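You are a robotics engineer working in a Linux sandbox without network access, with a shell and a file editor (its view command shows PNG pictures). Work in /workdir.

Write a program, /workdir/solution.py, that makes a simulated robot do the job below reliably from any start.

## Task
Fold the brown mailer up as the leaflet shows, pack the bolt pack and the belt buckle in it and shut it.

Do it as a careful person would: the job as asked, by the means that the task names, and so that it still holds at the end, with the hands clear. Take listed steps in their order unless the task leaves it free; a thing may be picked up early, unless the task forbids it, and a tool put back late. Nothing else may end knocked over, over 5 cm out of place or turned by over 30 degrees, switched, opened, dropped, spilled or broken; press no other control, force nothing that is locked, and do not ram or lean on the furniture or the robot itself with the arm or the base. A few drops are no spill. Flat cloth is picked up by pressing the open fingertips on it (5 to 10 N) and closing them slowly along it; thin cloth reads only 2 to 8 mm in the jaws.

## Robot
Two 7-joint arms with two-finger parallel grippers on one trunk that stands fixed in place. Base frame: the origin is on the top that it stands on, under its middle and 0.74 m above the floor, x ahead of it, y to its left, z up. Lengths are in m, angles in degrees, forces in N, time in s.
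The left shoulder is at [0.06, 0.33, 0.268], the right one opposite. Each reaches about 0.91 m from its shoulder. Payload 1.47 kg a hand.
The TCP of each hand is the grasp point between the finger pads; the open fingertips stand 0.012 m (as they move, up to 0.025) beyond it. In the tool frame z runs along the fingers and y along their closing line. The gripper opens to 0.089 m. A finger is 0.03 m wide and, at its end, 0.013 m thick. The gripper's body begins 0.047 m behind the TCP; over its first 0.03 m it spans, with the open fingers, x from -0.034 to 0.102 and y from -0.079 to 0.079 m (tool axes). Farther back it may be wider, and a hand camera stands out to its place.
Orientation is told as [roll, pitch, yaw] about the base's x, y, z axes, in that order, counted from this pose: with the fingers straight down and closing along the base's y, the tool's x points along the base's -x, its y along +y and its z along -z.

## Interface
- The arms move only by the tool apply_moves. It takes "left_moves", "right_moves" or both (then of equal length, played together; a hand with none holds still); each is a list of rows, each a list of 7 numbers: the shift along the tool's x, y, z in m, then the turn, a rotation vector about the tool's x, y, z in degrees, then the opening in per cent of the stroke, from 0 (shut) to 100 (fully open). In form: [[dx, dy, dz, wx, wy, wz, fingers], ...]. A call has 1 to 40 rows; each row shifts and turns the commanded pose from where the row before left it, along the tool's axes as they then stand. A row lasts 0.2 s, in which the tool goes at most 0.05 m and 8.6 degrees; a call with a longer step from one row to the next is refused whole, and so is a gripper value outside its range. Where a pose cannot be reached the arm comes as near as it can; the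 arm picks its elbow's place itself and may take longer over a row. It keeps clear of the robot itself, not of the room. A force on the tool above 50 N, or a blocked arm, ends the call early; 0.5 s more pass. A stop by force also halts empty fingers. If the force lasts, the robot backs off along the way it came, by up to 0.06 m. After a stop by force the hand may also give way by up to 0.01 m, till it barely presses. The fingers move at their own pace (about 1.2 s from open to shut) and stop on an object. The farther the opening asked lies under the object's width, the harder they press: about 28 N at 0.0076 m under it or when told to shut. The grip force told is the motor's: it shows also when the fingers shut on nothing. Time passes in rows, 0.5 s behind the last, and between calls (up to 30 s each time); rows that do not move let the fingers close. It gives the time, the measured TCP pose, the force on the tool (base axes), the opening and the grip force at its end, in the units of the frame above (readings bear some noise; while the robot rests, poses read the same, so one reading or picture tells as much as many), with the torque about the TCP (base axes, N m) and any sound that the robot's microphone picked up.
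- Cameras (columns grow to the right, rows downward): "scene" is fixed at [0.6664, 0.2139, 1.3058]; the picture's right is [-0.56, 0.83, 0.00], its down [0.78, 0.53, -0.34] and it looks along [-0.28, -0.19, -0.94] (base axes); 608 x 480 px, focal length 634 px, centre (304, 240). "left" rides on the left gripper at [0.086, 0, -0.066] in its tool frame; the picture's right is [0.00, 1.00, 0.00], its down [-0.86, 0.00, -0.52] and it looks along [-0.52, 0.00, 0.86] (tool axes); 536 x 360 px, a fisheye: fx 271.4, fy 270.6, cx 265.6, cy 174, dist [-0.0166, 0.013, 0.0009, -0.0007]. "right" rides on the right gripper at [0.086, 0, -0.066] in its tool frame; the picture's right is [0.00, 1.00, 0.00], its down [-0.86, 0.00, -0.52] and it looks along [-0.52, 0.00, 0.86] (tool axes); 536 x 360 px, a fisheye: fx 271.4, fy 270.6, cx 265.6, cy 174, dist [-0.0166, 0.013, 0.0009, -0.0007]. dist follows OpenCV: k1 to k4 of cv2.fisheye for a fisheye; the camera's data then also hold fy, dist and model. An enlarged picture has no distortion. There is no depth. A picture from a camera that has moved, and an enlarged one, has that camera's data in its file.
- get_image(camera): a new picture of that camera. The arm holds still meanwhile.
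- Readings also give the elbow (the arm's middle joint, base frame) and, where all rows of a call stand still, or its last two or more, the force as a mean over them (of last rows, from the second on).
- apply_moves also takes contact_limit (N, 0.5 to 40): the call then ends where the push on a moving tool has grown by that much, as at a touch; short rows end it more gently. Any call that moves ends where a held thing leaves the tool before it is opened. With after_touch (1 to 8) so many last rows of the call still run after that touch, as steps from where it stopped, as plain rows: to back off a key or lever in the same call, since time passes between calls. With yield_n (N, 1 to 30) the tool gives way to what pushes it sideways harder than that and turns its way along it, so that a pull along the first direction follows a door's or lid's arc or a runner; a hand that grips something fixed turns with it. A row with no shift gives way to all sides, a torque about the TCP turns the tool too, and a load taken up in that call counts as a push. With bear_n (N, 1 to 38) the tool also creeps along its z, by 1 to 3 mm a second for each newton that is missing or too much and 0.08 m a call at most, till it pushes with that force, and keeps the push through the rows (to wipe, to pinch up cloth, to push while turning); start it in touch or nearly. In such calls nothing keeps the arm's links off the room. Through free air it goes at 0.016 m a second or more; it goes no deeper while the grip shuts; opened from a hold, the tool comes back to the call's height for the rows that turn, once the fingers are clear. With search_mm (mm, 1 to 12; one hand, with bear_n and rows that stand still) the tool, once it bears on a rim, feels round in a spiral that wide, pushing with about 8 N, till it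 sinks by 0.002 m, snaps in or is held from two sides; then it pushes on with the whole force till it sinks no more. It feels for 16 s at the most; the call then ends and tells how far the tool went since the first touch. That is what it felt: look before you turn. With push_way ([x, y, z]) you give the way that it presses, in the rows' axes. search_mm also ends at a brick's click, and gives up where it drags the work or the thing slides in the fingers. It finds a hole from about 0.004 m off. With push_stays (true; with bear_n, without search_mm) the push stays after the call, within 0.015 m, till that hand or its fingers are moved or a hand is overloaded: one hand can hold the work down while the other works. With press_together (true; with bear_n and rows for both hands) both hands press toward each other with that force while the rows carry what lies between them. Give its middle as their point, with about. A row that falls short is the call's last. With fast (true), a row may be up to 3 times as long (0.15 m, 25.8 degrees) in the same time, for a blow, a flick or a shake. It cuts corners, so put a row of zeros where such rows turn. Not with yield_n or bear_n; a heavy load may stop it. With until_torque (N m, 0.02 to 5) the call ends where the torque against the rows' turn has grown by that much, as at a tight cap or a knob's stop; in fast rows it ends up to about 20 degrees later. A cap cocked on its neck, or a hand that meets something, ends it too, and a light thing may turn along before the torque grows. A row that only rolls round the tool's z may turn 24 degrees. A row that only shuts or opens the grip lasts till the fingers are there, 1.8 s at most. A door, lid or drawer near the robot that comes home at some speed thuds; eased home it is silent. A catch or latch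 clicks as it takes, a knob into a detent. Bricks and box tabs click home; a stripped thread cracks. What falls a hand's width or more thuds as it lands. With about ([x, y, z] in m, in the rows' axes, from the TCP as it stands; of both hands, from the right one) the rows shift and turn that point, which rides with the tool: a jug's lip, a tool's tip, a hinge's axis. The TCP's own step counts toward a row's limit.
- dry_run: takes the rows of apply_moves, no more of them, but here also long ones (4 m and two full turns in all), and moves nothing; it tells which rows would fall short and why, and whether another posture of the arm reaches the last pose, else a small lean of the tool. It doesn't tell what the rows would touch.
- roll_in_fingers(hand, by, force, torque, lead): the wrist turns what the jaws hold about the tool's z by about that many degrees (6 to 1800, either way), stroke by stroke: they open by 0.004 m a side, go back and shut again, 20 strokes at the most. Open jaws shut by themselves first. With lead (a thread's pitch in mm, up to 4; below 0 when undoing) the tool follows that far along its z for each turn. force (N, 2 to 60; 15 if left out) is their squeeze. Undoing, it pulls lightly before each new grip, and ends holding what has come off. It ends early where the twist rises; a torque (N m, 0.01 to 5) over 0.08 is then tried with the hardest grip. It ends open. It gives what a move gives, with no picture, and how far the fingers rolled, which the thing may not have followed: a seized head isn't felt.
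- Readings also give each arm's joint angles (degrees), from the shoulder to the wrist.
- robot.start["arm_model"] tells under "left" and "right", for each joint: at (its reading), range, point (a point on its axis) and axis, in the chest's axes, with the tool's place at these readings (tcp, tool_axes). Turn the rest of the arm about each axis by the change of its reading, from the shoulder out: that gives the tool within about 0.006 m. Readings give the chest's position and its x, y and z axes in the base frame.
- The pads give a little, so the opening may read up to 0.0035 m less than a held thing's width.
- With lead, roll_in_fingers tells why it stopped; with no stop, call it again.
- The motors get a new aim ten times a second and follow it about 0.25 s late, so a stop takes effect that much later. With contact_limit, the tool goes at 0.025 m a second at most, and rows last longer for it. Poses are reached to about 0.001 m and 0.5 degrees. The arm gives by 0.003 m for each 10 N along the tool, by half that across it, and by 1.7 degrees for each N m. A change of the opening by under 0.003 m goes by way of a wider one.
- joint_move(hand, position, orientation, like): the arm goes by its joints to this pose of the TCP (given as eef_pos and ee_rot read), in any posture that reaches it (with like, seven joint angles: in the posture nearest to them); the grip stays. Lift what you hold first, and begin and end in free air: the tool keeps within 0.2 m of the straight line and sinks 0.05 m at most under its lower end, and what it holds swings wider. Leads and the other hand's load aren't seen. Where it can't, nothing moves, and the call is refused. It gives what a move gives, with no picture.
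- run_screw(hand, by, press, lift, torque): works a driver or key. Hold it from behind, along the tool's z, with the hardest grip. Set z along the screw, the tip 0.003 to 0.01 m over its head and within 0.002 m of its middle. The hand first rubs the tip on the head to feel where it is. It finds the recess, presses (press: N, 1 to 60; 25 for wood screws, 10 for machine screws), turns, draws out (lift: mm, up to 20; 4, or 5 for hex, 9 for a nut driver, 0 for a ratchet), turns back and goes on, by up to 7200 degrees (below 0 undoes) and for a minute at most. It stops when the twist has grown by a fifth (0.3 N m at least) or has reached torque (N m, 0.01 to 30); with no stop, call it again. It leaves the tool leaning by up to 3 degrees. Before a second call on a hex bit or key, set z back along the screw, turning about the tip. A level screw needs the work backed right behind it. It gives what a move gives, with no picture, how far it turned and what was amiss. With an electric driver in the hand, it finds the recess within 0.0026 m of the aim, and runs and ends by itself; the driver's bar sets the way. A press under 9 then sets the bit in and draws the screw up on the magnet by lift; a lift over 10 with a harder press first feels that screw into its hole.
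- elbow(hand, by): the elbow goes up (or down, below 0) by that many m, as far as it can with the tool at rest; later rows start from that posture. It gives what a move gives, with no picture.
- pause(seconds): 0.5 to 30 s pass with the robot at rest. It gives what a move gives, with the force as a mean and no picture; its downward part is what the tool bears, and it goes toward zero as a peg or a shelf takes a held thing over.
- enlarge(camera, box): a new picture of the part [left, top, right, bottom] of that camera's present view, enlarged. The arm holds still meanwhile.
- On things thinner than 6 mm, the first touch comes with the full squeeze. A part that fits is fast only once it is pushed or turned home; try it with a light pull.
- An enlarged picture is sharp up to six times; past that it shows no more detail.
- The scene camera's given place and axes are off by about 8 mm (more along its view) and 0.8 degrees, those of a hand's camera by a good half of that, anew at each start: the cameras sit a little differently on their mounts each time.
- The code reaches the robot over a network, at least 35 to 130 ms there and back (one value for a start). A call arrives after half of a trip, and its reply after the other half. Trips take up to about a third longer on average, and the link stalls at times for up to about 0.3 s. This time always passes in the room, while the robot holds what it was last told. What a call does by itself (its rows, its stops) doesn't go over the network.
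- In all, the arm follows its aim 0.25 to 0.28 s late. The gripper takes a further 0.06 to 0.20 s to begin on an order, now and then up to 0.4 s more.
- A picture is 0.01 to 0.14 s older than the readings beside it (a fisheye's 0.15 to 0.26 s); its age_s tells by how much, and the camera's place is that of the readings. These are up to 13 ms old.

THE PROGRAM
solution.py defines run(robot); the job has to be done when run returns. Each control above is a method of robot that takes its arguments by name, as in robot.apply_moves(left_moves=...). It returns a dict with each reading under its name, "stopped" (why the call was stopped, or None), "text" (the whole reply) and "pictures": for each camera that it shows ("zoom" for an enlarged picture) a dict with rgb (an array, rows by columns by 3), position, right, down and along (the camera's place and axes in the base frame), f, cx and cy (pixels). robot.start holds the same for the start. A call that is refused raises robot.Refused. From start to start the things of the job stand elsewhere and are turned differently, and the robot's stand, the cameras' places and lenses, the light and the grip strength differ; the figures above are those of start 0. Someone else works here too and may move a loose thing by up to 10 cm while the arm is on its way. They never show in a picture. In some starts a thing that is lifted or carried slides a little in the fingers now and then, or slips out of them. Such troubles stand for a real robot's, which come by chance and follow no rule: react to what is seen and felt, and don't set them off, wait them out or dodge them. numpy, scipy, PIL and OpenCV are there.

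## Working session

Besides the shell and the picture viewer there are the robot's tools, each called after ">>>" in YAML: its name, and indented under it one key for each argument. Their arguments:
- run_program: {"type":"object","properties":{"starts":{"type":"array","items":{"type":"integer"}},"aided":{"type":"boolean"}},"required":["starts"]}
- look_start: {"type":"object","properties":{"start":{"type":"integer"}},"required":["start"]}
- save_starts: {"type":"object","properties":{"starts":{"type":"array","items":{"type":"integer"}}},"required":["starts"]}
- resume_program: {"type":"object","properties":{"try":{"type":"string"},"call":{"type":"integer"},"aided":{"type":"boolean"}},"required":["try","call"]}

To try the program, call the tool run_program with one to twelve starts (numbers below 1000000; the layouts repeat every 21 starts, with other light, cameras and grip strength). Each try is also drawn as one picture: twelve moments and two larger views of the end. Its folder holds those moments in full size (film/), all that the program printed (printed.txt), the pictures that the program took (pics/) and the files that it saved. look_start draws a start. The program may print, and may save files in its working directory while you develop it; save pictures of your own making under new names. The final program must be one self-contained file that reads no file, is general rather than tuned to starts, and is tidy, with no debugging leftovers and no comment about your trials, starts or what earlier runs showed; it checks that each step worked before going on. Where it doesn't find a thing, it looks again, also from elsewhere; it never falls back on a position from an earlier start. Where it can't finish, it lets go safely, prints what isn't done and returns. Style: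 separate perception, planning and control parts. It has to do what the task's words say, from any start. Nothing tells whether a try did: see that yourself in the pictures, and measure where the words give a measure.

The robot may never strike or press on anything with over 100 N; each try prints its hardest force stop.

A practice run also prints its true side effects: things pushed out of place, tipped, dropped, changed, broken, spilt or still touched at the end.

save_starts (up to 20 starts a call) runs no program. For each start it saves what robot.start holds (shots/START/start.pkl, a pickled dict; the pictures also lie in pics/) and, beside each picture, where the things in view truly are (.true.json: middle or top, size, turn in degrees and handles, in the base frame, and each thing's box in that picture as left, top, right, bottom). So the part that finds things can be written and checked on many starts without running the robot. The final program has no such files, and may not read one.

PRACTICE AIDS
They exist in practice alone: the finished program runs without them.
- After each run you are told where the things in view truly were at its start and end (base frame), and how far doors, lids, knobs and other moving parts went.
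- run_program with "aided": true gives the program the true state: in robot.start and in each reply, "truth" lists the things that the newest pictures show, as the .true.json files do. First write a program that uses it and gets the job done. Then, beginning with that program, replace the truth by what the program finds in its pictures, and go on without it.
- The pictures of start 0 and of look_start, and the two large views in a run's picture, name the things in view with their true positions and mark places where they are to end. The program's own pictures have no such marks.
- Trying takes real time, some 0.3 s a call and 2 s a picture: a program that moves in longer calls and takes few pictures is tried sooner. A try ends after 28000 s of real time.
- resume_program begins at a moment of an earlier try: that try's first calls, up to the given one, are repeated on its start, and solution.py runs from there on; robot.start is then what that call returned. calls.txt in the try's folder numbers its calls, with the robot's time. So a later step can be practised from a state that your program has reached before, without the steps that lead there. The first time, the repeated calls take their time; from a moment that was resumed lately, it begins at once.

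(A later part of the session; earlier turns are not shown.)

```bash
cd /workdir; wc -l src/*.py dev/*.py
```

```text
   146 src/a_base.py
   209 src/b_arm.py
   318 src/c_see.py
   267 src/d_strokes.py
   167 src/e_control.py
   373 src/f_job.py
    37 dev/carve.py
    23 dev/dbg.py
    23 dev/e1.py
    11 dev/e10.py
     9 dev/e11.py
     9 dev/e12.py
     1 dev/e13.py
    25 dev/e2.py
    24 dev/e3.py
    20 dev/e4.py
    34 dev/e5.py
     4 dev/e6.py
     5 dev/e7.py
    13 dev/e8.py
    73 dev/e9.py
    11 dev/edge.py
   145 dev/fake.py
     5 dev/flt.py
    77 dev/hook.py
    55 dev/kin.py
   110 dev/lib.py
    15 dev/map.py
    13 dev/mont.py
    34 dev/off.py
    42 dev/old_strokes.py
    19 dev/pk.py
    96 dev/plan.py
    11 dev/rect.py
    69 dev/s1.py
    91 dev/s2.py
    40 dev/s3.py
    27 dev/s4.py
    52 dev/s5.py
    35 dev/s6.py
    57 dev/s7.py
    60 dev/s8.py
    25 dev/t1.py
     4 dev/t10.py
     8 dev/t11.py
    22 dev/t12.py
    12 dev/t13.py
    14 dev/t14.py
    18 dev/t15.py
    16 dev/t16.py
    19 dev/t17.py
    15 dev/t18.py
    39 dev/t19.py
     5 dev/t2.py
     7 dev/t20.py
     5 dev/t21.py
    29 dev/t22.py
     6 dev/t23.py
    23 dev/t24.py
    31 dev/t25.py
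    20 dev/t26.py
    15 dev/t27.py
    16 dev/t28.py
     9 dev/t29.py
    19 dev/t3.py
    11 dev/t30.py
     8 dev/t31.py
     9 dev/t4.py
     8 dev/t5.py
     8 dev/t6.py
    12 dev/t7.py
    12 dev/t8.py
    12 dev/t9.py
    13 dev/viz.py
  3325 total
```

```bash
cd /workdir; cat src/a_base.py src/b_arm.py
```

```text
"""Folds a roll-end mailer, packs a bolt pack and a belt buckle in it and shuts it."""
import re
from functools import partial
from itertools import islice

import cv2
import numpy as np
from scipy import ndimage
from scipy.spatial.distance import cdist
from scipy.spatial.transform import Rotation

OTHER = {'left': 'right', 'right': 'left'}
UP = np.array([0., 0., 1.])


class Trouble(Exception):
    """A step cannot be done, or did not work."""


class NoWay(Trouble):
    """Trouble that is known before anything has moved."""


# ====================================================================== geometry

def sin(deg):
    return np.sin(np.radians(deg))


def cos(deg):
    return np.cos(np.radians(deg))


def unit(v):
    v = np.asarray(v, float)
    return v / np.linalg.norm(v)


def turn(axis, deg):
    return Rotation.from_rotvec(unit(axis) * np.radians(deg)).as_matrix()


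def wrap(deg):
    return (deg + 180) % 360 - 180


def bearing(azimuth, elevation):
    return np.array([cos(azimuth) * cos(elevation), sin(azimuth) * cos(elevation), sin(elevation)])


class Frame:
    """A frame on the table top. With side = -1 its first axis is mirrored."""

    def __init__(self, x, y, yaw, side=1):
        self.x, self.y, self.yaw, self.side = x, y, yaw, side
        self.origin = np.array([x, y, 0.])
        self.axes = turn(UP, yaw) * [side, 1, 1]

    def mirrored(self, side):
        return Frame(self.x, self.y, self.yaw, side)

    def to_base(self, points):
        return np.asarray(points, float) @ self.axes.T + self.origin

    def from_base(self, points):
        return (np.asarray(points, float) - self.origin) @ self.axes

    def hand(self, tip, back, camera, width=0.):
        """The hand whose fingertips flank `tip`, with its wrist towards `back` and its camera towards `camera`."""
        z = -unit(self.axes @ back)
        y = unit(np.cross(z, self.axes @ camera))
        return Hand(self.to_base(tip) - z * finger_reach(width), np.stack([np.cross(y, z), y, z], 1), width)


STROKE = 0.089
FINGERS_DOWN = np.diag([-1., 1., -1.])


def finger_reach(width):
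    """How far the fingertips stand beyond the TCP; the fingers swing on parallel links."""
    swing = (width / 2 - 0.009) / 0.055
    return 0.012 + 0.055 * (np.sqrt(1 - swing ** 2) - 0.7644)


class Hand:
    """A pose of the TCP with an opening of the fingers."""

    def __init__(self, p, R, width):
        self.p, self.R, self.width = np.asarray(p, float), R, width

    def shifted(self, by):
        return Hand(self.p + by, self.R, self.width)

    def backed(self, by):
        return self.shifted(-by * self.R[:, 2])

    def opened(self, width):
        return Hand(self.p, self.R, width)

    def flipped(self):
        return Hand(self.p, self.R * [-1, -1, 1], self.width)


def between(path, step, swing):
    """The path cut into pieces no longer than `step` and `swing`, without its first pose."""
    out = []
    for a, b in zip(path, path[1:]):
        spin = Rotation.from_matrix(a.R.T @ b.R).as_rotvec()
        n = max(1, int(np.ceil(max(np.linalg.norm(b.p - a.p) / step, np.degrees(np.linalg.norm(spin)) / swing) - 1e-6)))
        out += [Hand(a.p + (b.p - a.p) * i / n, a.R @ Rotation.from_rotvec(spin * i / n).as_matrix(), b.width)
                for i in range(1, n + 1)]
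    return out


# ====================================================================== the mailer
# Its frame: u along the front wall, v from the front wall to the lid, z up, from the middle of its floor.

U, V = np.array([1., 0., 0.]), np.array([0., 1., 0.])
CARD, HALF_DEPTH, WALL, LID, WING_HINGE = .003, .0565, .063, .1096, .0827
EAR = [(.09, .0595), (.138, .0595), (.142, .0635), (.142, .1012), (.1175, .115), (.09, .117)]
WING = [(.0827, .1225), (.0905, .124), (.103, .1305), (.117, .1425), (.1355, .168), (.1355, .2025), (.0827, .222)]
TUCK = [(.077, .229), (.077, .2645), (.0755, .272), (.071, .2786), (.0647, .283), (.057, .2845)]


def mirrored(outline, u=1, v=1):
    return [(u * a, v * b) for a, b in outline]


def both_halves(half, u=1, v=1):
    return half + mirrored(half, u, v)[::-1]


# Each panel: the panel that it hangs on, a point and the direction of that crease, and its outline in the flat blank.
PANELS = {'floor': (None, (0, 0), (1, 0), both_halves([(.0933, -.0565), (.0933, .0565)], u=-1)),
          'front': ('floor', (0, -.0565), (-1, 0), both_halves([(.09, -.0565), (.09, -.1192)], u=-1)),
          'back': ('floor', (0, .0565), (1, 0), both_halves([(.09, .0565), (.09, .1194)], u=-1)),
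          'lid': ('back', (0, .1194), (1, 0), both_halves([(.0827, .1194), (.0827, .229)], u=-1)),
          'tuck': ('lid', (0, .229), (1, 0), both_halves(TUCK, u=-1))}
for s in (1, -1):
    PANELS.update({
        ('front ear', s): ('front', (s * .09, 0), (0, -s), mirrored(EAR, s, -1)),
        ('back ear', s): ('back', (s * .09, 0), (0, -s), mirrored(EAR, s)),
        ('outer', s): ('floor', (s * .0933, 0), (0, -s), both_halves([(s * .0933, .0577), (s * .1562, .0577)], v=-1)),
        ('top', s): (('outer', s), (s * .1562, 0), (0, -s), both_halves([(s * .1562, .053), (s * .163, .053)], v=-1)),
        ('inner', s): (('top', s), (s * .163, 0), (0, -s), both_halves([(s * .163, .053), (s * .2245, .0505)], v=-1)),
        ('wing', s): ('lid', (s * WING_HINGE, 0), (0, -s), mirrored(WING, s))})


# ====================================================================== planning: the arms

# The right arm stretched upwards, from its shoulder; the left arm is its mirror image.
JOINT_POINTS = np.array([[0, 0, 0], [0, 0, 0], [0, 0, .293], [.0525, 0, .293], [-.025, 0, .6355],
                         [-.025, 0, .6355], [-.101, 0, .7325]])
TCP_POINT, TCP_AXES = np.array([-.101, 0, .8825]), np.diag([-1., -1., 1.])
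JOINT_LOW = np.array([-175, -116, -175, -3, -175, -95, -175.])
JOINT_HIGH = np.array([175, 118, 175, 181, 175, 178, 175.])
LEVERAGE = np.array([1, 1, 1, 1, .5, .7, .3])
SHOULDER = {'left': np.array([.06, .33, .268]), 'right': np.array([.06, -.33, .268])}
# Spheres that cover the links (link, x, y, z, radius) and the hand (x, y, z, radius in tool axes).
LINK_SPHERES = np.array([
    [0, 0, 0, -.22, .052], [0, 0, 0, -.15, .048], [1, 0, 0, -.07, .047], [1, 0, 0, 0, .047], [1, 0, .03, 0, .047],
    [2, 0, .08, 0, .047], [2, 0, .085, .06, .042], [2, 0, .075, .11, .047], [2, 0, .03, .14, .045],
    [2, 0, 0, .17, .045], [3, 0, 0, .21, .042], [3, .025, .005, .255, .043], [3, .0525, .02, .293, .045],
    [3, .0525, -.02, .293, .045], [4, .0525, -.085, .293, .048], [4, .015, -.09, .33, .048],
    [4, -.02, -.08, .37, .048], [4, -.025, -.02, .4, .042], [4, -.025, 0, .44, .04], [4, -.025, 0, .48, .04],
    [5, -.025, -.01, .5, .04], [5, -.025, -.045, .54, .032], [5, -.025, -.058, .59, .03],
    [5, -.025, -.045, .6355, .04], [6, -.025, .015, .6355, .042], [6, -.06, .01, .6355, .042],
    [6, -.101, 0, .625, .042], [6, -.101, 0, .68, .04], [6, -.101, 0, .73, .04]])
HAND_SPHERES = np.array([
    [0, 0, -.115, .04], [0, .022, -.075, .032], [0, -.022, -.075, .032], [0, .07, -.053, .014],
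    [0, -.07, -.053, .014], [0, .055, -.07, .014], [0, -.055, -.07, .014], [.088, 0, -.07, .018],
    [.06, 0, -.095, .012], [-.058, 0, -.1, .025], [0, 0, -.03, .025], [0, 0, .005, .018]])
RADIUS = np.r_[LINK_SPHERES[:, 4], HAND_SPHERES[:, 3]]
LINK = np.r_[LINK_SPHERES[:, 0], np.full(len(HAND_SPHERES), 7)].astype(int)
FINGER = np.arange(len(LINK)) >= len(LINK) - 2


def handedness(arm):
    return -1 if arm == 'left' else 1


def chain(arm, joints):
    """Rotation and shift of each link for a batch of postures."""
    q = np.radians(np.atleast_2d(joints))
    R, t = np.empty((8, len(q), 3, 3)), np.empty((8, len(q), 3))
    R[0], t[0] = np.eye(3), SHOULDER[arm]
    for i in range(7):
        step, c, s = np.zeros((len(q), 3, 3)), np.cos(q[:, i]), np.sin(q[:, i])
        a, b, s = (0, 1, s * handedness(arm)) if i % 2 == 0 else (2, 0, s)
        step[:, a, a], step[:, b, b], step[:, b, a], step[:, a, b], step[:, 3 - a - b, 3 - a - b] = c, c, s, -s, 1
        R[i + 1] = R[i] @ step
        t[i + 1] = t[i] + (R[i] - R[i + 1]) @ JOINT_POINTS[i]
    return R, t


def tool_pose(arm, joints):
    R, t = chain(arm, joints)
    return R[7] @ TCP_POINT + t[7], R[7] @ TCP_AXES


def solve(arm, hand, joints, rounds):
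    """Least-motion inverse kinematics from a batch of postures; also tells which of them arrive."""
    q = np.array(np.atleast_2d(joints), float)
    for k in range(rounds + 1):
        R, t = chain(arm, q)
        tcp = R[7] @ TCP_POINT + t[7]
        miss = np.c_[hand.p - tcp, .3 * Rotation.from_matrix(hand.R @ (R[7] @ TCP_AXES).transpose(0, 2, 1)).as_rotvec()]
        worst = np.abs(miss).max(1)
        if k == rounds or worst.max() < 2e-4:
            return q, worst < 6e-4
        axes = np.stack([R[i][:, :, 1] if i % 2 else R[i][:, :, 2] * handedness(arm) for i in range(7)], 1)
        levers = tcp[:, None] - np.stack([R[i] @ JOINT_POINTS[i] + t[i] for i in range(7)], 1)
        J = np.concatenate([np.cross(axes, levers), .3 * axes], 2)
        dq = (J @ np.linalg.solve(J.transpose(0, 2, 1) @ J + 1e-5 * np.eye(6), miss[..., None]))[..., 0]
        dq *= np.minimum(1, .4 / (np.abs(dq).max(1, keepdims=True) + 1e-9))
        q = np.clip(q + np.degrees(dq), JOINT_LOW, JOINT_HIGH)


def spheres(arm, joints):
    R, t = chain(arm, joints)
    centres = np.vstack([LINK_SPHERES[:, 1:4] * [1, handedness(arm), 1], TCP_POINT + HAND_SPHERES[:, :3] @ TCP_AXES.T])
    return np.einsum('knij,kj->nki', R[LINK], centres) + t[LINK].transpose(1, 0, 2)


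def box_gap(centres, low, high):
    outside = np.maximum(np.asarray(low) - centres, centres - np.asarray(high))
    return np.linalg.norm(np.maximum(outside, 0), axis=-1) + np.minimum(outside.max(-1), 0)


def sphere_gap(a, radius_a, b, radius_b):
    square = (a * a).sum(-1)[:, :, None] + (b * b).sum(-1)[:, None] - 2 * a @ b.transpose(0, 2, 1)
    return (np.sqrt(np.maximum(square, 0)) - radius_a[:, None] - radius_b).min((1, 2))


class Room:
    """What the arms have to keep clear of, told from the table's front left corner."""

    def __init__(self, front=.37, end=.45):
        self.front, self.end = front, end
        self.fixed = [((front - .235, end + .02, -1), (front - .2, end + .06, 2)),        # shelf posts
                      ((-1, end + .02, -1), (front - .585, end + .06, 2)),
                      ((-1, end + .02, .24), (front - .2, 2, .295)),                      # shelf boards and their load
                      ((-1, end + .04, -1), (front - .255, 2, .365)),
                      ((-1, end + .02, .695), (front - .2, 2, .76)),
                      ((-1, -2, -1), (front - .68, 2, 2)),                                # wall
                      ((-1, -.25, -1), (front - .47, .25, .33)),                          # leaflets
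                      ((-1, -1.2, -1), (front - .42, end - .95, .33)),
                      ((-.02, -.02, -1), (.02, .02, 1.2)), ((-.07, -.035, -1), (.075, .035, .115))]   # trunk
        self.table = ((-1, -2, -.1), (front, end, .035))
        self.work = []

    def gaps(self, arm, joints, other, at=()):
        """The clearance to each obstacle in each posture. The hand may be close to what `at` names: 'table' or 'work'."""
        c = spheres(arm, joints)
        moving, body = LINK >= 2, (LINK == 7) & ~FINGER
        low, near = ((LINK >= 3) & ((LINK < 7) | (name not in at)) for name in ('table', 'work'))
        gaps = [(box_gap(c[:, moving], *box) - RADIUS[moving]).min(1) for box in self.fixed]
        gaps.append((box_gap(c[:, low], *self.table) - RADIUS[low]).min(1))
        gaps.append((box_gap(c[:, body], (-1, -2, -.04), (self.front, self.end, -.008)) - RADIUS[body]).min(1))
        gaps += [(box_gap(frame.from_base(c[:, near]), *box) - RADIUS[near]).min(1) for frame, box in self.work]
        for a, b in ((LINK >= 5, LINK <= 2), (LINK == 7, (LINK == 3) | (LINK == 4))):
            gaps.append(sphere_gap(c[:, a], RADIUS[a], c[:, b], RADIUS[b]))
        if other is not None:
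            gaps.append(sphere_gap(c[:, moving], RADIUS[moving], spheres(OTHER[arm], other), RADIUS))
        return np.array(gaps)


def follow(arm, joints, path):
    """The postures along a path of the hand, for a batch of first postures."""
    track, arrived = [], True
    for hand in [path[0]] + between(path, .04, 14):
        joints, good = solve(arm, hand, joints, 5)
        track.append(joints)
        arrived = arrived & good
    return np.array(track), arrived


def comfort(room, arm, track, other, at):
    """A length that grows with clearance and with the distance from joint limits and from a straight wrist or elbow."""
    gap = room.gaps(arm, track.reshape(-1, 7), other, at).reshape(-1, *track.shape[:2]).min((0, 1))
    slack = np.minimum(track - JOINT_LOW, JOINT_HIGH - track) + [0, 0, 0, 12, 0, 0, 0]
    slack = np.minimum(slack.min(2), np.minimum(np.abs(track[..., 5]), track[..., 3] - 15)).min(0)
    return np.minimum(np.minimum(gap, .0016 * slack), .04)


def best_postures(room, arm, paths, now, other, at=('table', 'work'), tries=140):
    """(comfort, index of the path, first posture) for ways to work along one of the paths, the best first."""
    seeds = np.random.default_rng(0).uniform([-90, -50, -90, 60, -170, -70, -150], [110, 80, 150, 160, 170, 130, 150], (tries, 7))
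    seeds[:tries // 2, 4] *= .35
    seeds[:tries // 2, 5] = 65
    seeds[0] = now
    found = []
    for index, path in enumerate(paths):
        first, good = solve(arm, path[0], seeds, 30)
        if good.any():
            track, good = follow(arm, first[good], path)
            track = track[:, good]
            if good.any():
                found += [(c, index, q) for c, q in zip(comfort(room, arm, track, other, at), track[0])]
    return sorted(found, key=lambda f: 2.5e-5 * np.linalg.norm(f[2] - now) - f[0])


def route(room, arm, start, goal, other):
    """Postures through which straight joint moves lead clear from start to goal, or None. Grows a tree from each end."""
    ends = np.array([start, goal])
    end_gaps = room.gaps(arm, ends, other)[:, None]

    def free(a, b):
        lines = np.linspace(np.atleast_2d(a), np.atleast_2d(b), int(np.abs(b - a).max() / 3) + 3)
        postures = lines.reshape(-1, 7)
        tcp = tool_pose(arm, postures)[0].reshape(len(lines), -1, 3)
        direct = np.linalg.norm(tcp - np.linspace(tcp[0], tcp[-1], len(tcp)), axis=2) < .17
        high = tcp[..., 2] > np.minimum(tcp[0, :, 2], tcp[-1, :, 2]) - .04
        wanted = np.minimum(.027, (end_gaps - .002 + .0004 * cdist(postures, ends, 'chebyshev')).min(2))
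        return (direct & high & (room.gaps(arm, postures, other) > wanted).all(0).reshape(len(lines), -1)).all(0)

    rng = np.random.default_rng(0)
    branches = [[[start]], [[goal]]]
    way = [start, goal] if free(start, goal)[0] else None
    for k in range(600):
        if way:
            break
        grown, far = branches[k % 2], branches[1 - k % 2]
        tips, far_tips = (np.array([branch[-1] for branch in tree]) for tree in (grown, far))
        aims = np.r_[rng.choice(tips, 20), rng.choice(far_tips, 10)] + rng.normal(size=(30, 7)) * rng.uniform(5, 100, (30, 1))
        aims = np.clip(aims, JOINT_LOW + 8, JOINT_HIGH - 8)
        nearest = cdist(aims * LEVERAGE, tips * LEVERAGE).argmin(1)
        steps = aims - tips[nearest]
        new = tips[nearest] + steps * np.minimum(1, rng.uniform(8, 24, (30, 1)) / np.abs(steps).max(1, keepdims=True))
        good = free(tips[nearest], new)
        grown += [grown[i] + [tip] for i, tip in zip(nearest[good], new[good])]
        if good.any():
            apart = cdist(new[good] * LEVERAGE, far_tips * LEVERAGE)
            i, j = np.unravel_index(apart.argmin(), apart.shape)
            link = np.linspace(new[good][i], far_tips[j], int(apart.min() / 30) + 2)
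            if free(link[:-1], link[1:]).all():
                way = (grown[i - len(apart)] + list(link[1:-1]) + far[j][::-1])[::-1 if k % 2 else 1]
    if way is None:
        return None
    short, i = [], 0
    while i < len(way) - 1:
        i = next(j for j in range(len(way) - 1, i, -1) if j == i + 1 or free(way[i], way[j])[0])
        short.append(way[i])
    return short


def robot_spheres(reading):
    """Spheres that cover both arms and their fingers, as the readings tell them."""
    centres, radii = [], []
    for arm in OTHER:
        joints, half = reading[arm + '_joint angles'], reading[arm + '_gripper_width'] / 2 + .008
        (p,), (R,) = tool_pose(arm, joints)
        centres += [spheres(arm, joints)[0], p + np.array([(0, y, z) for y in (-half, half) for z in (.008, -.02)]) @ R.T]
        radii += [RADIUS + .004, np.full(4, .021)]
    return np.concatenate(centres), np.concatenate(radii)
```

```bash
cd /workdir; cat src/c_see.py
```

```text
# ====================================================================== perception: pictures

class Picture:
    """A picture of a hand camera, read as maps of colours: 1 for yes, -1 for no, 0 where the robot hides the view.

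    `mount` is the camera's own error (shift and turn in its axes), which all its pictures share."""

    def __init__(self, data, mount, robot_spheres):
        self.place, self.mount = np.array(data['position'], float), mount
        self.axes = Rotation.from_matrix(np.array([data['right'], data['down'], data['along']]).T).as_matrix()
        self.focal, self.centre = np.array([data['f'], data['fy']]), np.array([data['cx'], data['cy']])
        self.lens = [*data['dist'][::-1], 1]
        smooth = cv2.GaussianBlur(data['rgb'].astype(np.float32), (0, 0), .8) + 8
        self.maps = {'clear': self.unhidden(smooth, *robot_spheres)}
        # Colours are told relative to the light blue table, which takes out the camera's cast and exposure.
        colour = np.log(np.dstack([smooth[..., [0, 2]] / smooth[..., 1:2], smooth.mean(2)]))
        table = np.stack(np.meshgrid(np.arange(.02, .31, .004), np.arange(-.5, .39, .004), [0.]), -1).reshape(-1, 3)
        pixels = self.project(table)
        column, row = pixels[self.read('clear', pixels) > .99].astype(int).T
        if len(row) < 500:
            raise NoWay('the table is not in view')
        coolness = colour[row, column] @ (-1, 1, 0)
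        bluish = colour[row, column][coolness > np.percentile(coolness, 92) - .1]
        reddish, blue, light = (colour - np.median(bluish, 0)).transpose(2, 0, 1)
        warmth = (reddish - blue) / 2
        is_table = np.minimum((.08 - np.hypot(reddish, blue) / 1.41) / .04, (light + .85) / .2)
        is_card = np.minimum((.1 - np.abs(warmth - .395)) / .03, (light + 1.9) / .2)
        maps = dict(table=is_table, card=is_card, ground=np.maximum(is_table, is_card), red=(reddish - .65) / .1,
                    blue=(-.08 - warmth) / .04, dark=np.minimum((-.6 - light) / .2, (.28 - warmth) / .03),
                    white=np.minimum((.08 - np.abs(warmth - .14)) / .03, (light + .7) / .2))
        self.maps.update({name: np.clip(value, -1, 1) * self.maps['clear'] for name, value in maps.items()})
        self.maps.update(warmth=np.clip(warmth, 0, .42) / .2, thing=-self.maps['ground'], other=-self.maps['card'])

    def unhidden(self, image, centres, radii):
        rows, columns = image.shape[:2]
        off = (np.dstack(np.meshgrid(np.arange(1.5, columns, 4), np.arange(1.5, rows, 4))) - self.centre) / self.focal
        angle = np.linalg.norm(off, axis=2, keepdims=True)
        rays = np.dstack([off * np.sinc(angle / np.pi), np.cos(angle)]) @ self.axes.T
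        reach = np.linalg.norm(centres - self.place, axis=1)
        far = reach > radii + .025
        hidden = (rays @ (centres - self.place)[far].T > np.sqrt(reach[far] ** 2 - radii[far] ** 2)).any(2)
        clear = cv2.resize((~hidden).astype(np.uint8), (columns, rows), interpolation=cv2.INTER_NEAREST)
        return cv2.erode(clear * (angle.repeat(4, 0).repeat(4, 1)[:rows, :columns, 0] < 1.08), np.ones((5, 5)),
                         borderValue=0).astype(np.float32)

    @property
    def eye(self):
        return self.place + self.axes @ self.mount[:3]

    def project(self, points):
        d = (points - self.eye) @ (self.axes @ Rotation.from_rotvec(self.mount[3:]).as_matrix())
        off = np.hypot(d[..., 0], d[..., 1]) + 1e-12
        angle = np.minimum(np.arctan2(off, d[..., 2]), 1.5)
        return d[..., :2] * (angle * np.polyval(self.lens, angle ** 2) / off)[..., None] * self.focal + self.centre

    def read(self, name, pixels):
        return ndimage.map_coordinates(self.maps[name], np.moveaxis(pixels[..., ::-1], -1, 0), order=1)

    def at(self, name, points):
        return self.read(name, self.project(points))


# ====================================================================== perception: shapes

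class Slab:
    """A convex prism with sample points: `fill` on its middle plane and `rim` (point, tangent, outward) on its edges."""

    def __init__(self, outline, low, high, pitch):
        corners = np.array(outline, float)
        corners = corners[cv2.convexHull(corners.astype(np.float32), returnPoints=False)[:, 0]]
        self.normals, self.offsets, rim = [UP, -UP], [high, -low], []
        for a, b in zip(corners, np.roll(corners, -1, 0)):
            along = unit(np.r_[b - a, 0])
            out, n = np.cross(along, UP), int(np.linalg.norm(b - a) / pitch + .7)
            self.normals.append(out)
            self.offsets.append(out[:2] @ a)
            rim += [(np.r_[a + (b - a) * (i + .5) / n, z], along, out + up * UP)
                    for i in range(n) for z, up in ((low, -1), (high, 1))]
            rim += [(np.r_[p, z], UP, out + way * along) for p, way in ((a, -1), (b, 1))
                    for z in np.arange(low + pitch, high - pitch / 2, 2 * pitch)]
        self.normals, self.offsets, self.rim = np.array(self.normals), np.array(self.offsets), np.array(rim)
        grid = np.stack(np.meshgrid(*(np.arange(a + pitch / 2, b, 1.6 * pitch) for a, b in zip(corners.min(0), corners.max(0))),
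                                    [(low + high) / 2]), -1).reshape(-1, 3)
        self.fill = grid[(grid @ self.normals.T < self.offsets).all(1)]

    def crossed(self, eye, points):
        """Which lines of sight pass through the slab."""
        with np.errstate(divide='ignore', invalid='ignore'):
            rate = (points - eye) @ self.normals.T
            depth = (self.offsets - self.normals @ eye) / rate
        return np.where(rate < 0, depth, 0).max(1) < np.where(rate >= 0, depth, np.inf).min(1)


class Body:
    """Slabs that are placed by `values`: x, y, yaw and whatever else moves."""

    @property
    def frame(self):
        return Frame(*self.values[:3])

    def put(self, frame):
        self.values[:3] = frame.x, frame.y, frame.yaw

    def rim(self):
        return np.concatenate([slab.rim @ R.T + np.outer((1, 0, 0), t) for slab, (R, t) in zip(self.slabs, self.placements())])

    def covers(self, eye, points, but=()):
        return np.any([slab.crossed((eye - t) @ R, (points - t) @ R)
                       for i, (slab, (R, t)) in enumerate(zip(self.slabs, self.placements())) if i not in but], 0)

    def surround(self, eye, gap):
        """Points just outside of the body's silhouette."""
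        rim = self.rim()[::3]
        points = rim[:, 0] + gap * rim[:, 2]
        return points[~self.covers(eye, points) & ~self.covers(eye, rim[:, 0] + .0003 * rim[:, 2])]


class Mailer(Body):
    name, contrast, inside, outside = 'mailer', 'warmth', 'card', 'other'
    slabs = [Slab(panel[3], -CARD / 2, CARD / 2, .006) for panel in PANELS.values()]
    keys = list(PANELS)

    def __init__(self):
        self.values = np.zeros(3 + len(PANELS))

    def slot(self, key):
        return 3 + self.keys.index(key)

    def __getitem__(self, key):
        return float(self.values[self.slot(key)])

    def __setitem__(self, key, angle):
        self.values[self.slot(key)] = angle

    def placements(self):
        placed = {None: (self.frame.axes, self.frame.origin + CARD / 2 * UP)}
        creases = np.array([(*panel[2], 0) for panel in PANELS.values()]) * np.radians(self.values[3:, None])
        for (key, (parent, point, _, _)), fold in zip(PANELS.items(), Rotation.from_rotvec(creases).as_matrix()):
            (R, t), point = placed[parent], np.array([*point, 0])
            placed[key] = R @ fold, t + R @ (point - fold @ point)
        return list(placed.values())[1:]

    def fill(self, indices):
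        placed = self.placements()
        return [self.slabs[i].fill @ placed[i][0].T + placed[i][1] for i in indices]

    def pattern(self, eye):
        return [('card', np.concatenate(self.fill(range(len(self.slabs))))[::7]), ('other', self.surround(eye, .012)[::2])]

    def branch(self, key):
        """The indices of a panel and of all that hang on it."""
        return [self.keys.index(key)] + [i for child, panel in PANELS.items() if panel[0] == key for i in self.branch(child)]


class Item(Body):
    """A thing to be packed. It is gripped across its width at `grip` along its length."""
    contrast, inside, outside = 'thing', 'thing', 'ground'

    def __init__(self, name, size, grip, slabs, marks):
        self.name, self.size, self.grip, self.slabs, self.marks = name, size, grip, slabs, marks
        self.values, self.level = np.zeros(3), 0.

    def placements(self):
        return [(self.frame.axes, self.frame.origin + self.level * UP)] * len(self.slabs)

    def pattern(self, eye):
        top = [self.level + self.size[2]]
        return [(colour, self.frame.to_base(np.stack(np.meshgrid(np.linspace(*u, 6), np.linspace(*v, 4), top), -1).reshape(-1, 3)))
                for colour, u, v in self.marks] + [('ground', self.surround(eye, .008)[::2])]


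def bolt_pack():
    return Item('bolt pack', (.07, .045, .017), 0, [Slab(both_halves([(.035, -.0225), (.035, .0225)], u=-1), 0, .017, .003)],
                [('white', (-.031, .031), (-.02, .005)), ('blue', (-.031, .031), (.012, .02))])


def belt_buckle():
    body = both_halves([(-.0125, .0145), (-.003, .019), (.013, .023), (.049, .023)], v=-1)
    tongue = both_halves([(-.049, .004), (-.046, .009), (-.04, .012), (-.012, .012)], v=-1)
    return Item('belt buckle', (.098, .046, .022), .025, [Slab(body, .001, .021, .003), Slab(tongue, .0095, .0125, .003)],
                [('dark', (-.004, .026), (-.013, .013)), ('red', (.035, .045), (-.014, .014))])


# ====================================================================== perception: finding and fitting

def search(body, pictures, xs, ys, yaws):
    """Puts the body where its pattern of colours suits the pictures best, and tells how well: 1 at the most."""
    body.values[:2] = np.mean(xs), np.mean(ys)
    places = np.stack(np.meshgrid(xs, ys, [0.]), -1).reshape(-1, 1, 3)
    best = (-np.inf,)
    for yaw in yaws:
        body.values[2] = yaw
        score = np.mean([picture.at(colour, points - body.frame.origin + places).mean(1)
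                         for picture in pictures for colour, points in body.pattern(picture.eye)], 0)
        best = max(best, (score.max(), *places[score.argmax(), 0, :2], yaw))
    body.values[:3] = best[1:]
    return best[0]


def swing_to_fit(mailer, picture, key):
    """Turns one fold to where its panels cover the most of the card that no other panel explains."""
    expected, branch, scores = mailer[key], mailer.branch(key), {}
    for angle in expected + np.arange(-120, 121, 6):
        if -60 <= angle <= 135:
            mailer[key] = angle
            parts, placed = mailer.fill(branch), mailer.placements()
            points = np.concatenate(parts)
            facing = np.concatenate([np.abs((p - picture.eye) @ placed[i][0][:, 2]) / np.linalg.norm(p - picture.eye, axis=1)
                                     for i, p in zip(branch, parts)])
            alone = ~mailer.covers(picture.eye, points, branch)
            scores[angle] = (facing * alone) @ picture.at('card', points) - .03 * abs(angle - expected)
    mailer[key] = max(scores, key=scores.get)


def match_edges(body, picture, reach):
    """For the rim points on the silhouette: their indices, their normals, the nearest edges in the picture, and which have one."""
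    point, along, out = body.rim().transpose(1, 0, 2)
    index = np.flatnonzero(~body.covers(picture.eye, point + .0002 * out) & (picture.at('clear', point) > .99))
    aside = np.cross(along[index], point[index] - picture.eye)
    aside *= np.sign((aside * out[index]).sum(1, keepdims=True)) / np.linalg.norm(aside, axis=1, keepdims=True)
    wide = ~body.covers(picture.eye, point[index] + .006 * aside)
    index, aside = index[wide], aside[wide]
    here = picture.project(point[index])
    normal = (picture.project(point[index] + .001 * along[index]) - here) @ [[0, 1], [-1, 0]]
    normal *= np.sign(((picture.project(point[index] + .001 * aside) - here) * normal).sum(1, keepdims=True))
    normal /= np.linalg.norm(normal, axis=1, keepdims=True) + 1e-12
    steps = np.arange(-reach, reach + .1, .5)

    def profile(name, shift):
        return picture.read(name, here[:, None] + (steps + shift)[:, None] * normal[:, None])
    drop = profile(body.contrast, -1.5) - profile(body.contrast, 1.5)
    drop *= (profile(body.inside, -3) > 0) & (profile(body.outside, 3) > 0)
    peak = (drop / (1 + (steps / reach) ** 2)).argmax(1)
    weight = np.clip(drop - .6 * drop[np.arange(len(peak)), peak, None], 0, None) * (np.abs(steps - steps[peak, None]) < 2.6)
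    offset = weight @ steps / (weight.sum(1) + 1e-9)
    return index, normal, here + offset[:, None] * normal, drop.max(1) > .2


def fit(body, pictures, folds=(), mount=None):
    """Fits the body's place, the named folds and, if given, the camera's mount to the edges in the pictures.

    Tells which share of the silhouette is borne out in the worst picture; 0 if the place stays uncertain."""
    unknowns = [(body.values, i, spread) for i, spread in enumerate((.02, .02, 10))]
    unknowns += [(body.values, body.slot(key), 4) for key in folds]
    unknowns += [(mount, i, .003 if i < 3 else .005) for i in range(6) if mount is not None]
    moved = np.zeros(len(unknowns))

    def misses():
        points = body.rim()[:, 0]
        return [((edge - picture.project(points[index])) * normal).sum(1) + 99 * ~found
                for picture, (index, normal, edge, found) in zip(pictures, matches)]
    for reach in (16, 12, 8, 5, 4, 3, 3):
        matches = [match_edges(body, picture, reach) for picture in pictures]
        miss, slopes = np.concatenate(misses()), []
        for values, i, spread in unknowns:
            values[i] += spread / 100
            slopes.append(100 * (miss - np.concatenate(misses())))
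            values[i] -= spread / 100
        J, step = np.array(slopes).T, np.zeros(len(unknowns))
        for _ in range(6):
            weight = (miss < 50) / (1 + ((miss - J @ step) / (reach / 4)) ** 2) ** 2
            firmness = J.T * weight @ J + np.eye(len(unknowns))
            step = np.linalg.solve(firmness, J.T * weight @ miss - moved)
        moved += step
        for (values, i, spread), change in zip(unknowns, step):
            values[i] += spread * change
    if (np.sqrt(np.diag(np.linalg.inv(firmness))[:3]) > (.05, .05, .12)).any():
        return 0.
    return min((np.abs(miss) < 1.5).sum() / max(len(miss), 50) for miss in misses())


def around(middle, span, step):
    return middle + np.linspace(-span, span, 2 * round(span / step) + 1)


def locate_mailer(mailer, picture, folds):
    """Finds the mailer near where it is expected, with the named folds at any angle. Tells whether it has."""
    expected = mailer.values.copy()
    loose = [key for key in PANELS if key in folds or mailer[key] not in (0, 90)]
    for span in (0, .13):
        if span:
            search(mailer, [picture], around(expected[0], span, .013), around(expected[1], span, .013), around(expected[2], 48, 6))
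        fit(mailer, [picture], loose)
        for key in folds:
            swing_to_fit(mailer, picture, key)
        if fit(mailer, [picture], loose) > .6:
            return True
        mailer.values[:] = expected
    return False


def locate_item(item, picture, middle, span, box):
    """Finds the item within `span` of `middle`, on the table or in the box. Tells whether it has."""
    expected = item.values.copy()
    score = search(item, [picture], around(middle[0], span, .007), around(middle[1], span, .007), range(0, 360, 12))
    item.level = CARD * bool((np.abs(box.from_base(item.frame.origin)[:2]) < (.09, HALF_DEPTH)).all())
    if score > .35 and fit(item, [picture]) > .55:
        return True
    item.values[:] = expected
    return False


def table_edge(pictures, axis, others):
    """Where the table ends along the base's x or y, from lines of samples at `others` on the other axis."""
    steps = np.arange(.2, .7, .001)
    points = np.zeros((len(steps), len(others), 3))
    points[..., axis], points[..., 1 - axis] = steps[:, None], others
    drops = np.zeros(len(steps))
    for picture in pictures:
        if picture.eye[axis] < .3:
            table, clear = picture.at('table', points), picture.at('clear', points) > .99
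            drops[6:-6] += ((table[:-12] - table[12:]) * (clear[:-12] & clear[12:])).sum(1)
    if drops.max() < .2 * len(others):
        raise Trouble("the table's edge is not found")
    near = np.abs(steps - steps[drops.argmax()]) < .012
    return float(np.average(steps[near], weights=np.clip(drops[near] - drops.max() / 2, 0, None)))
```

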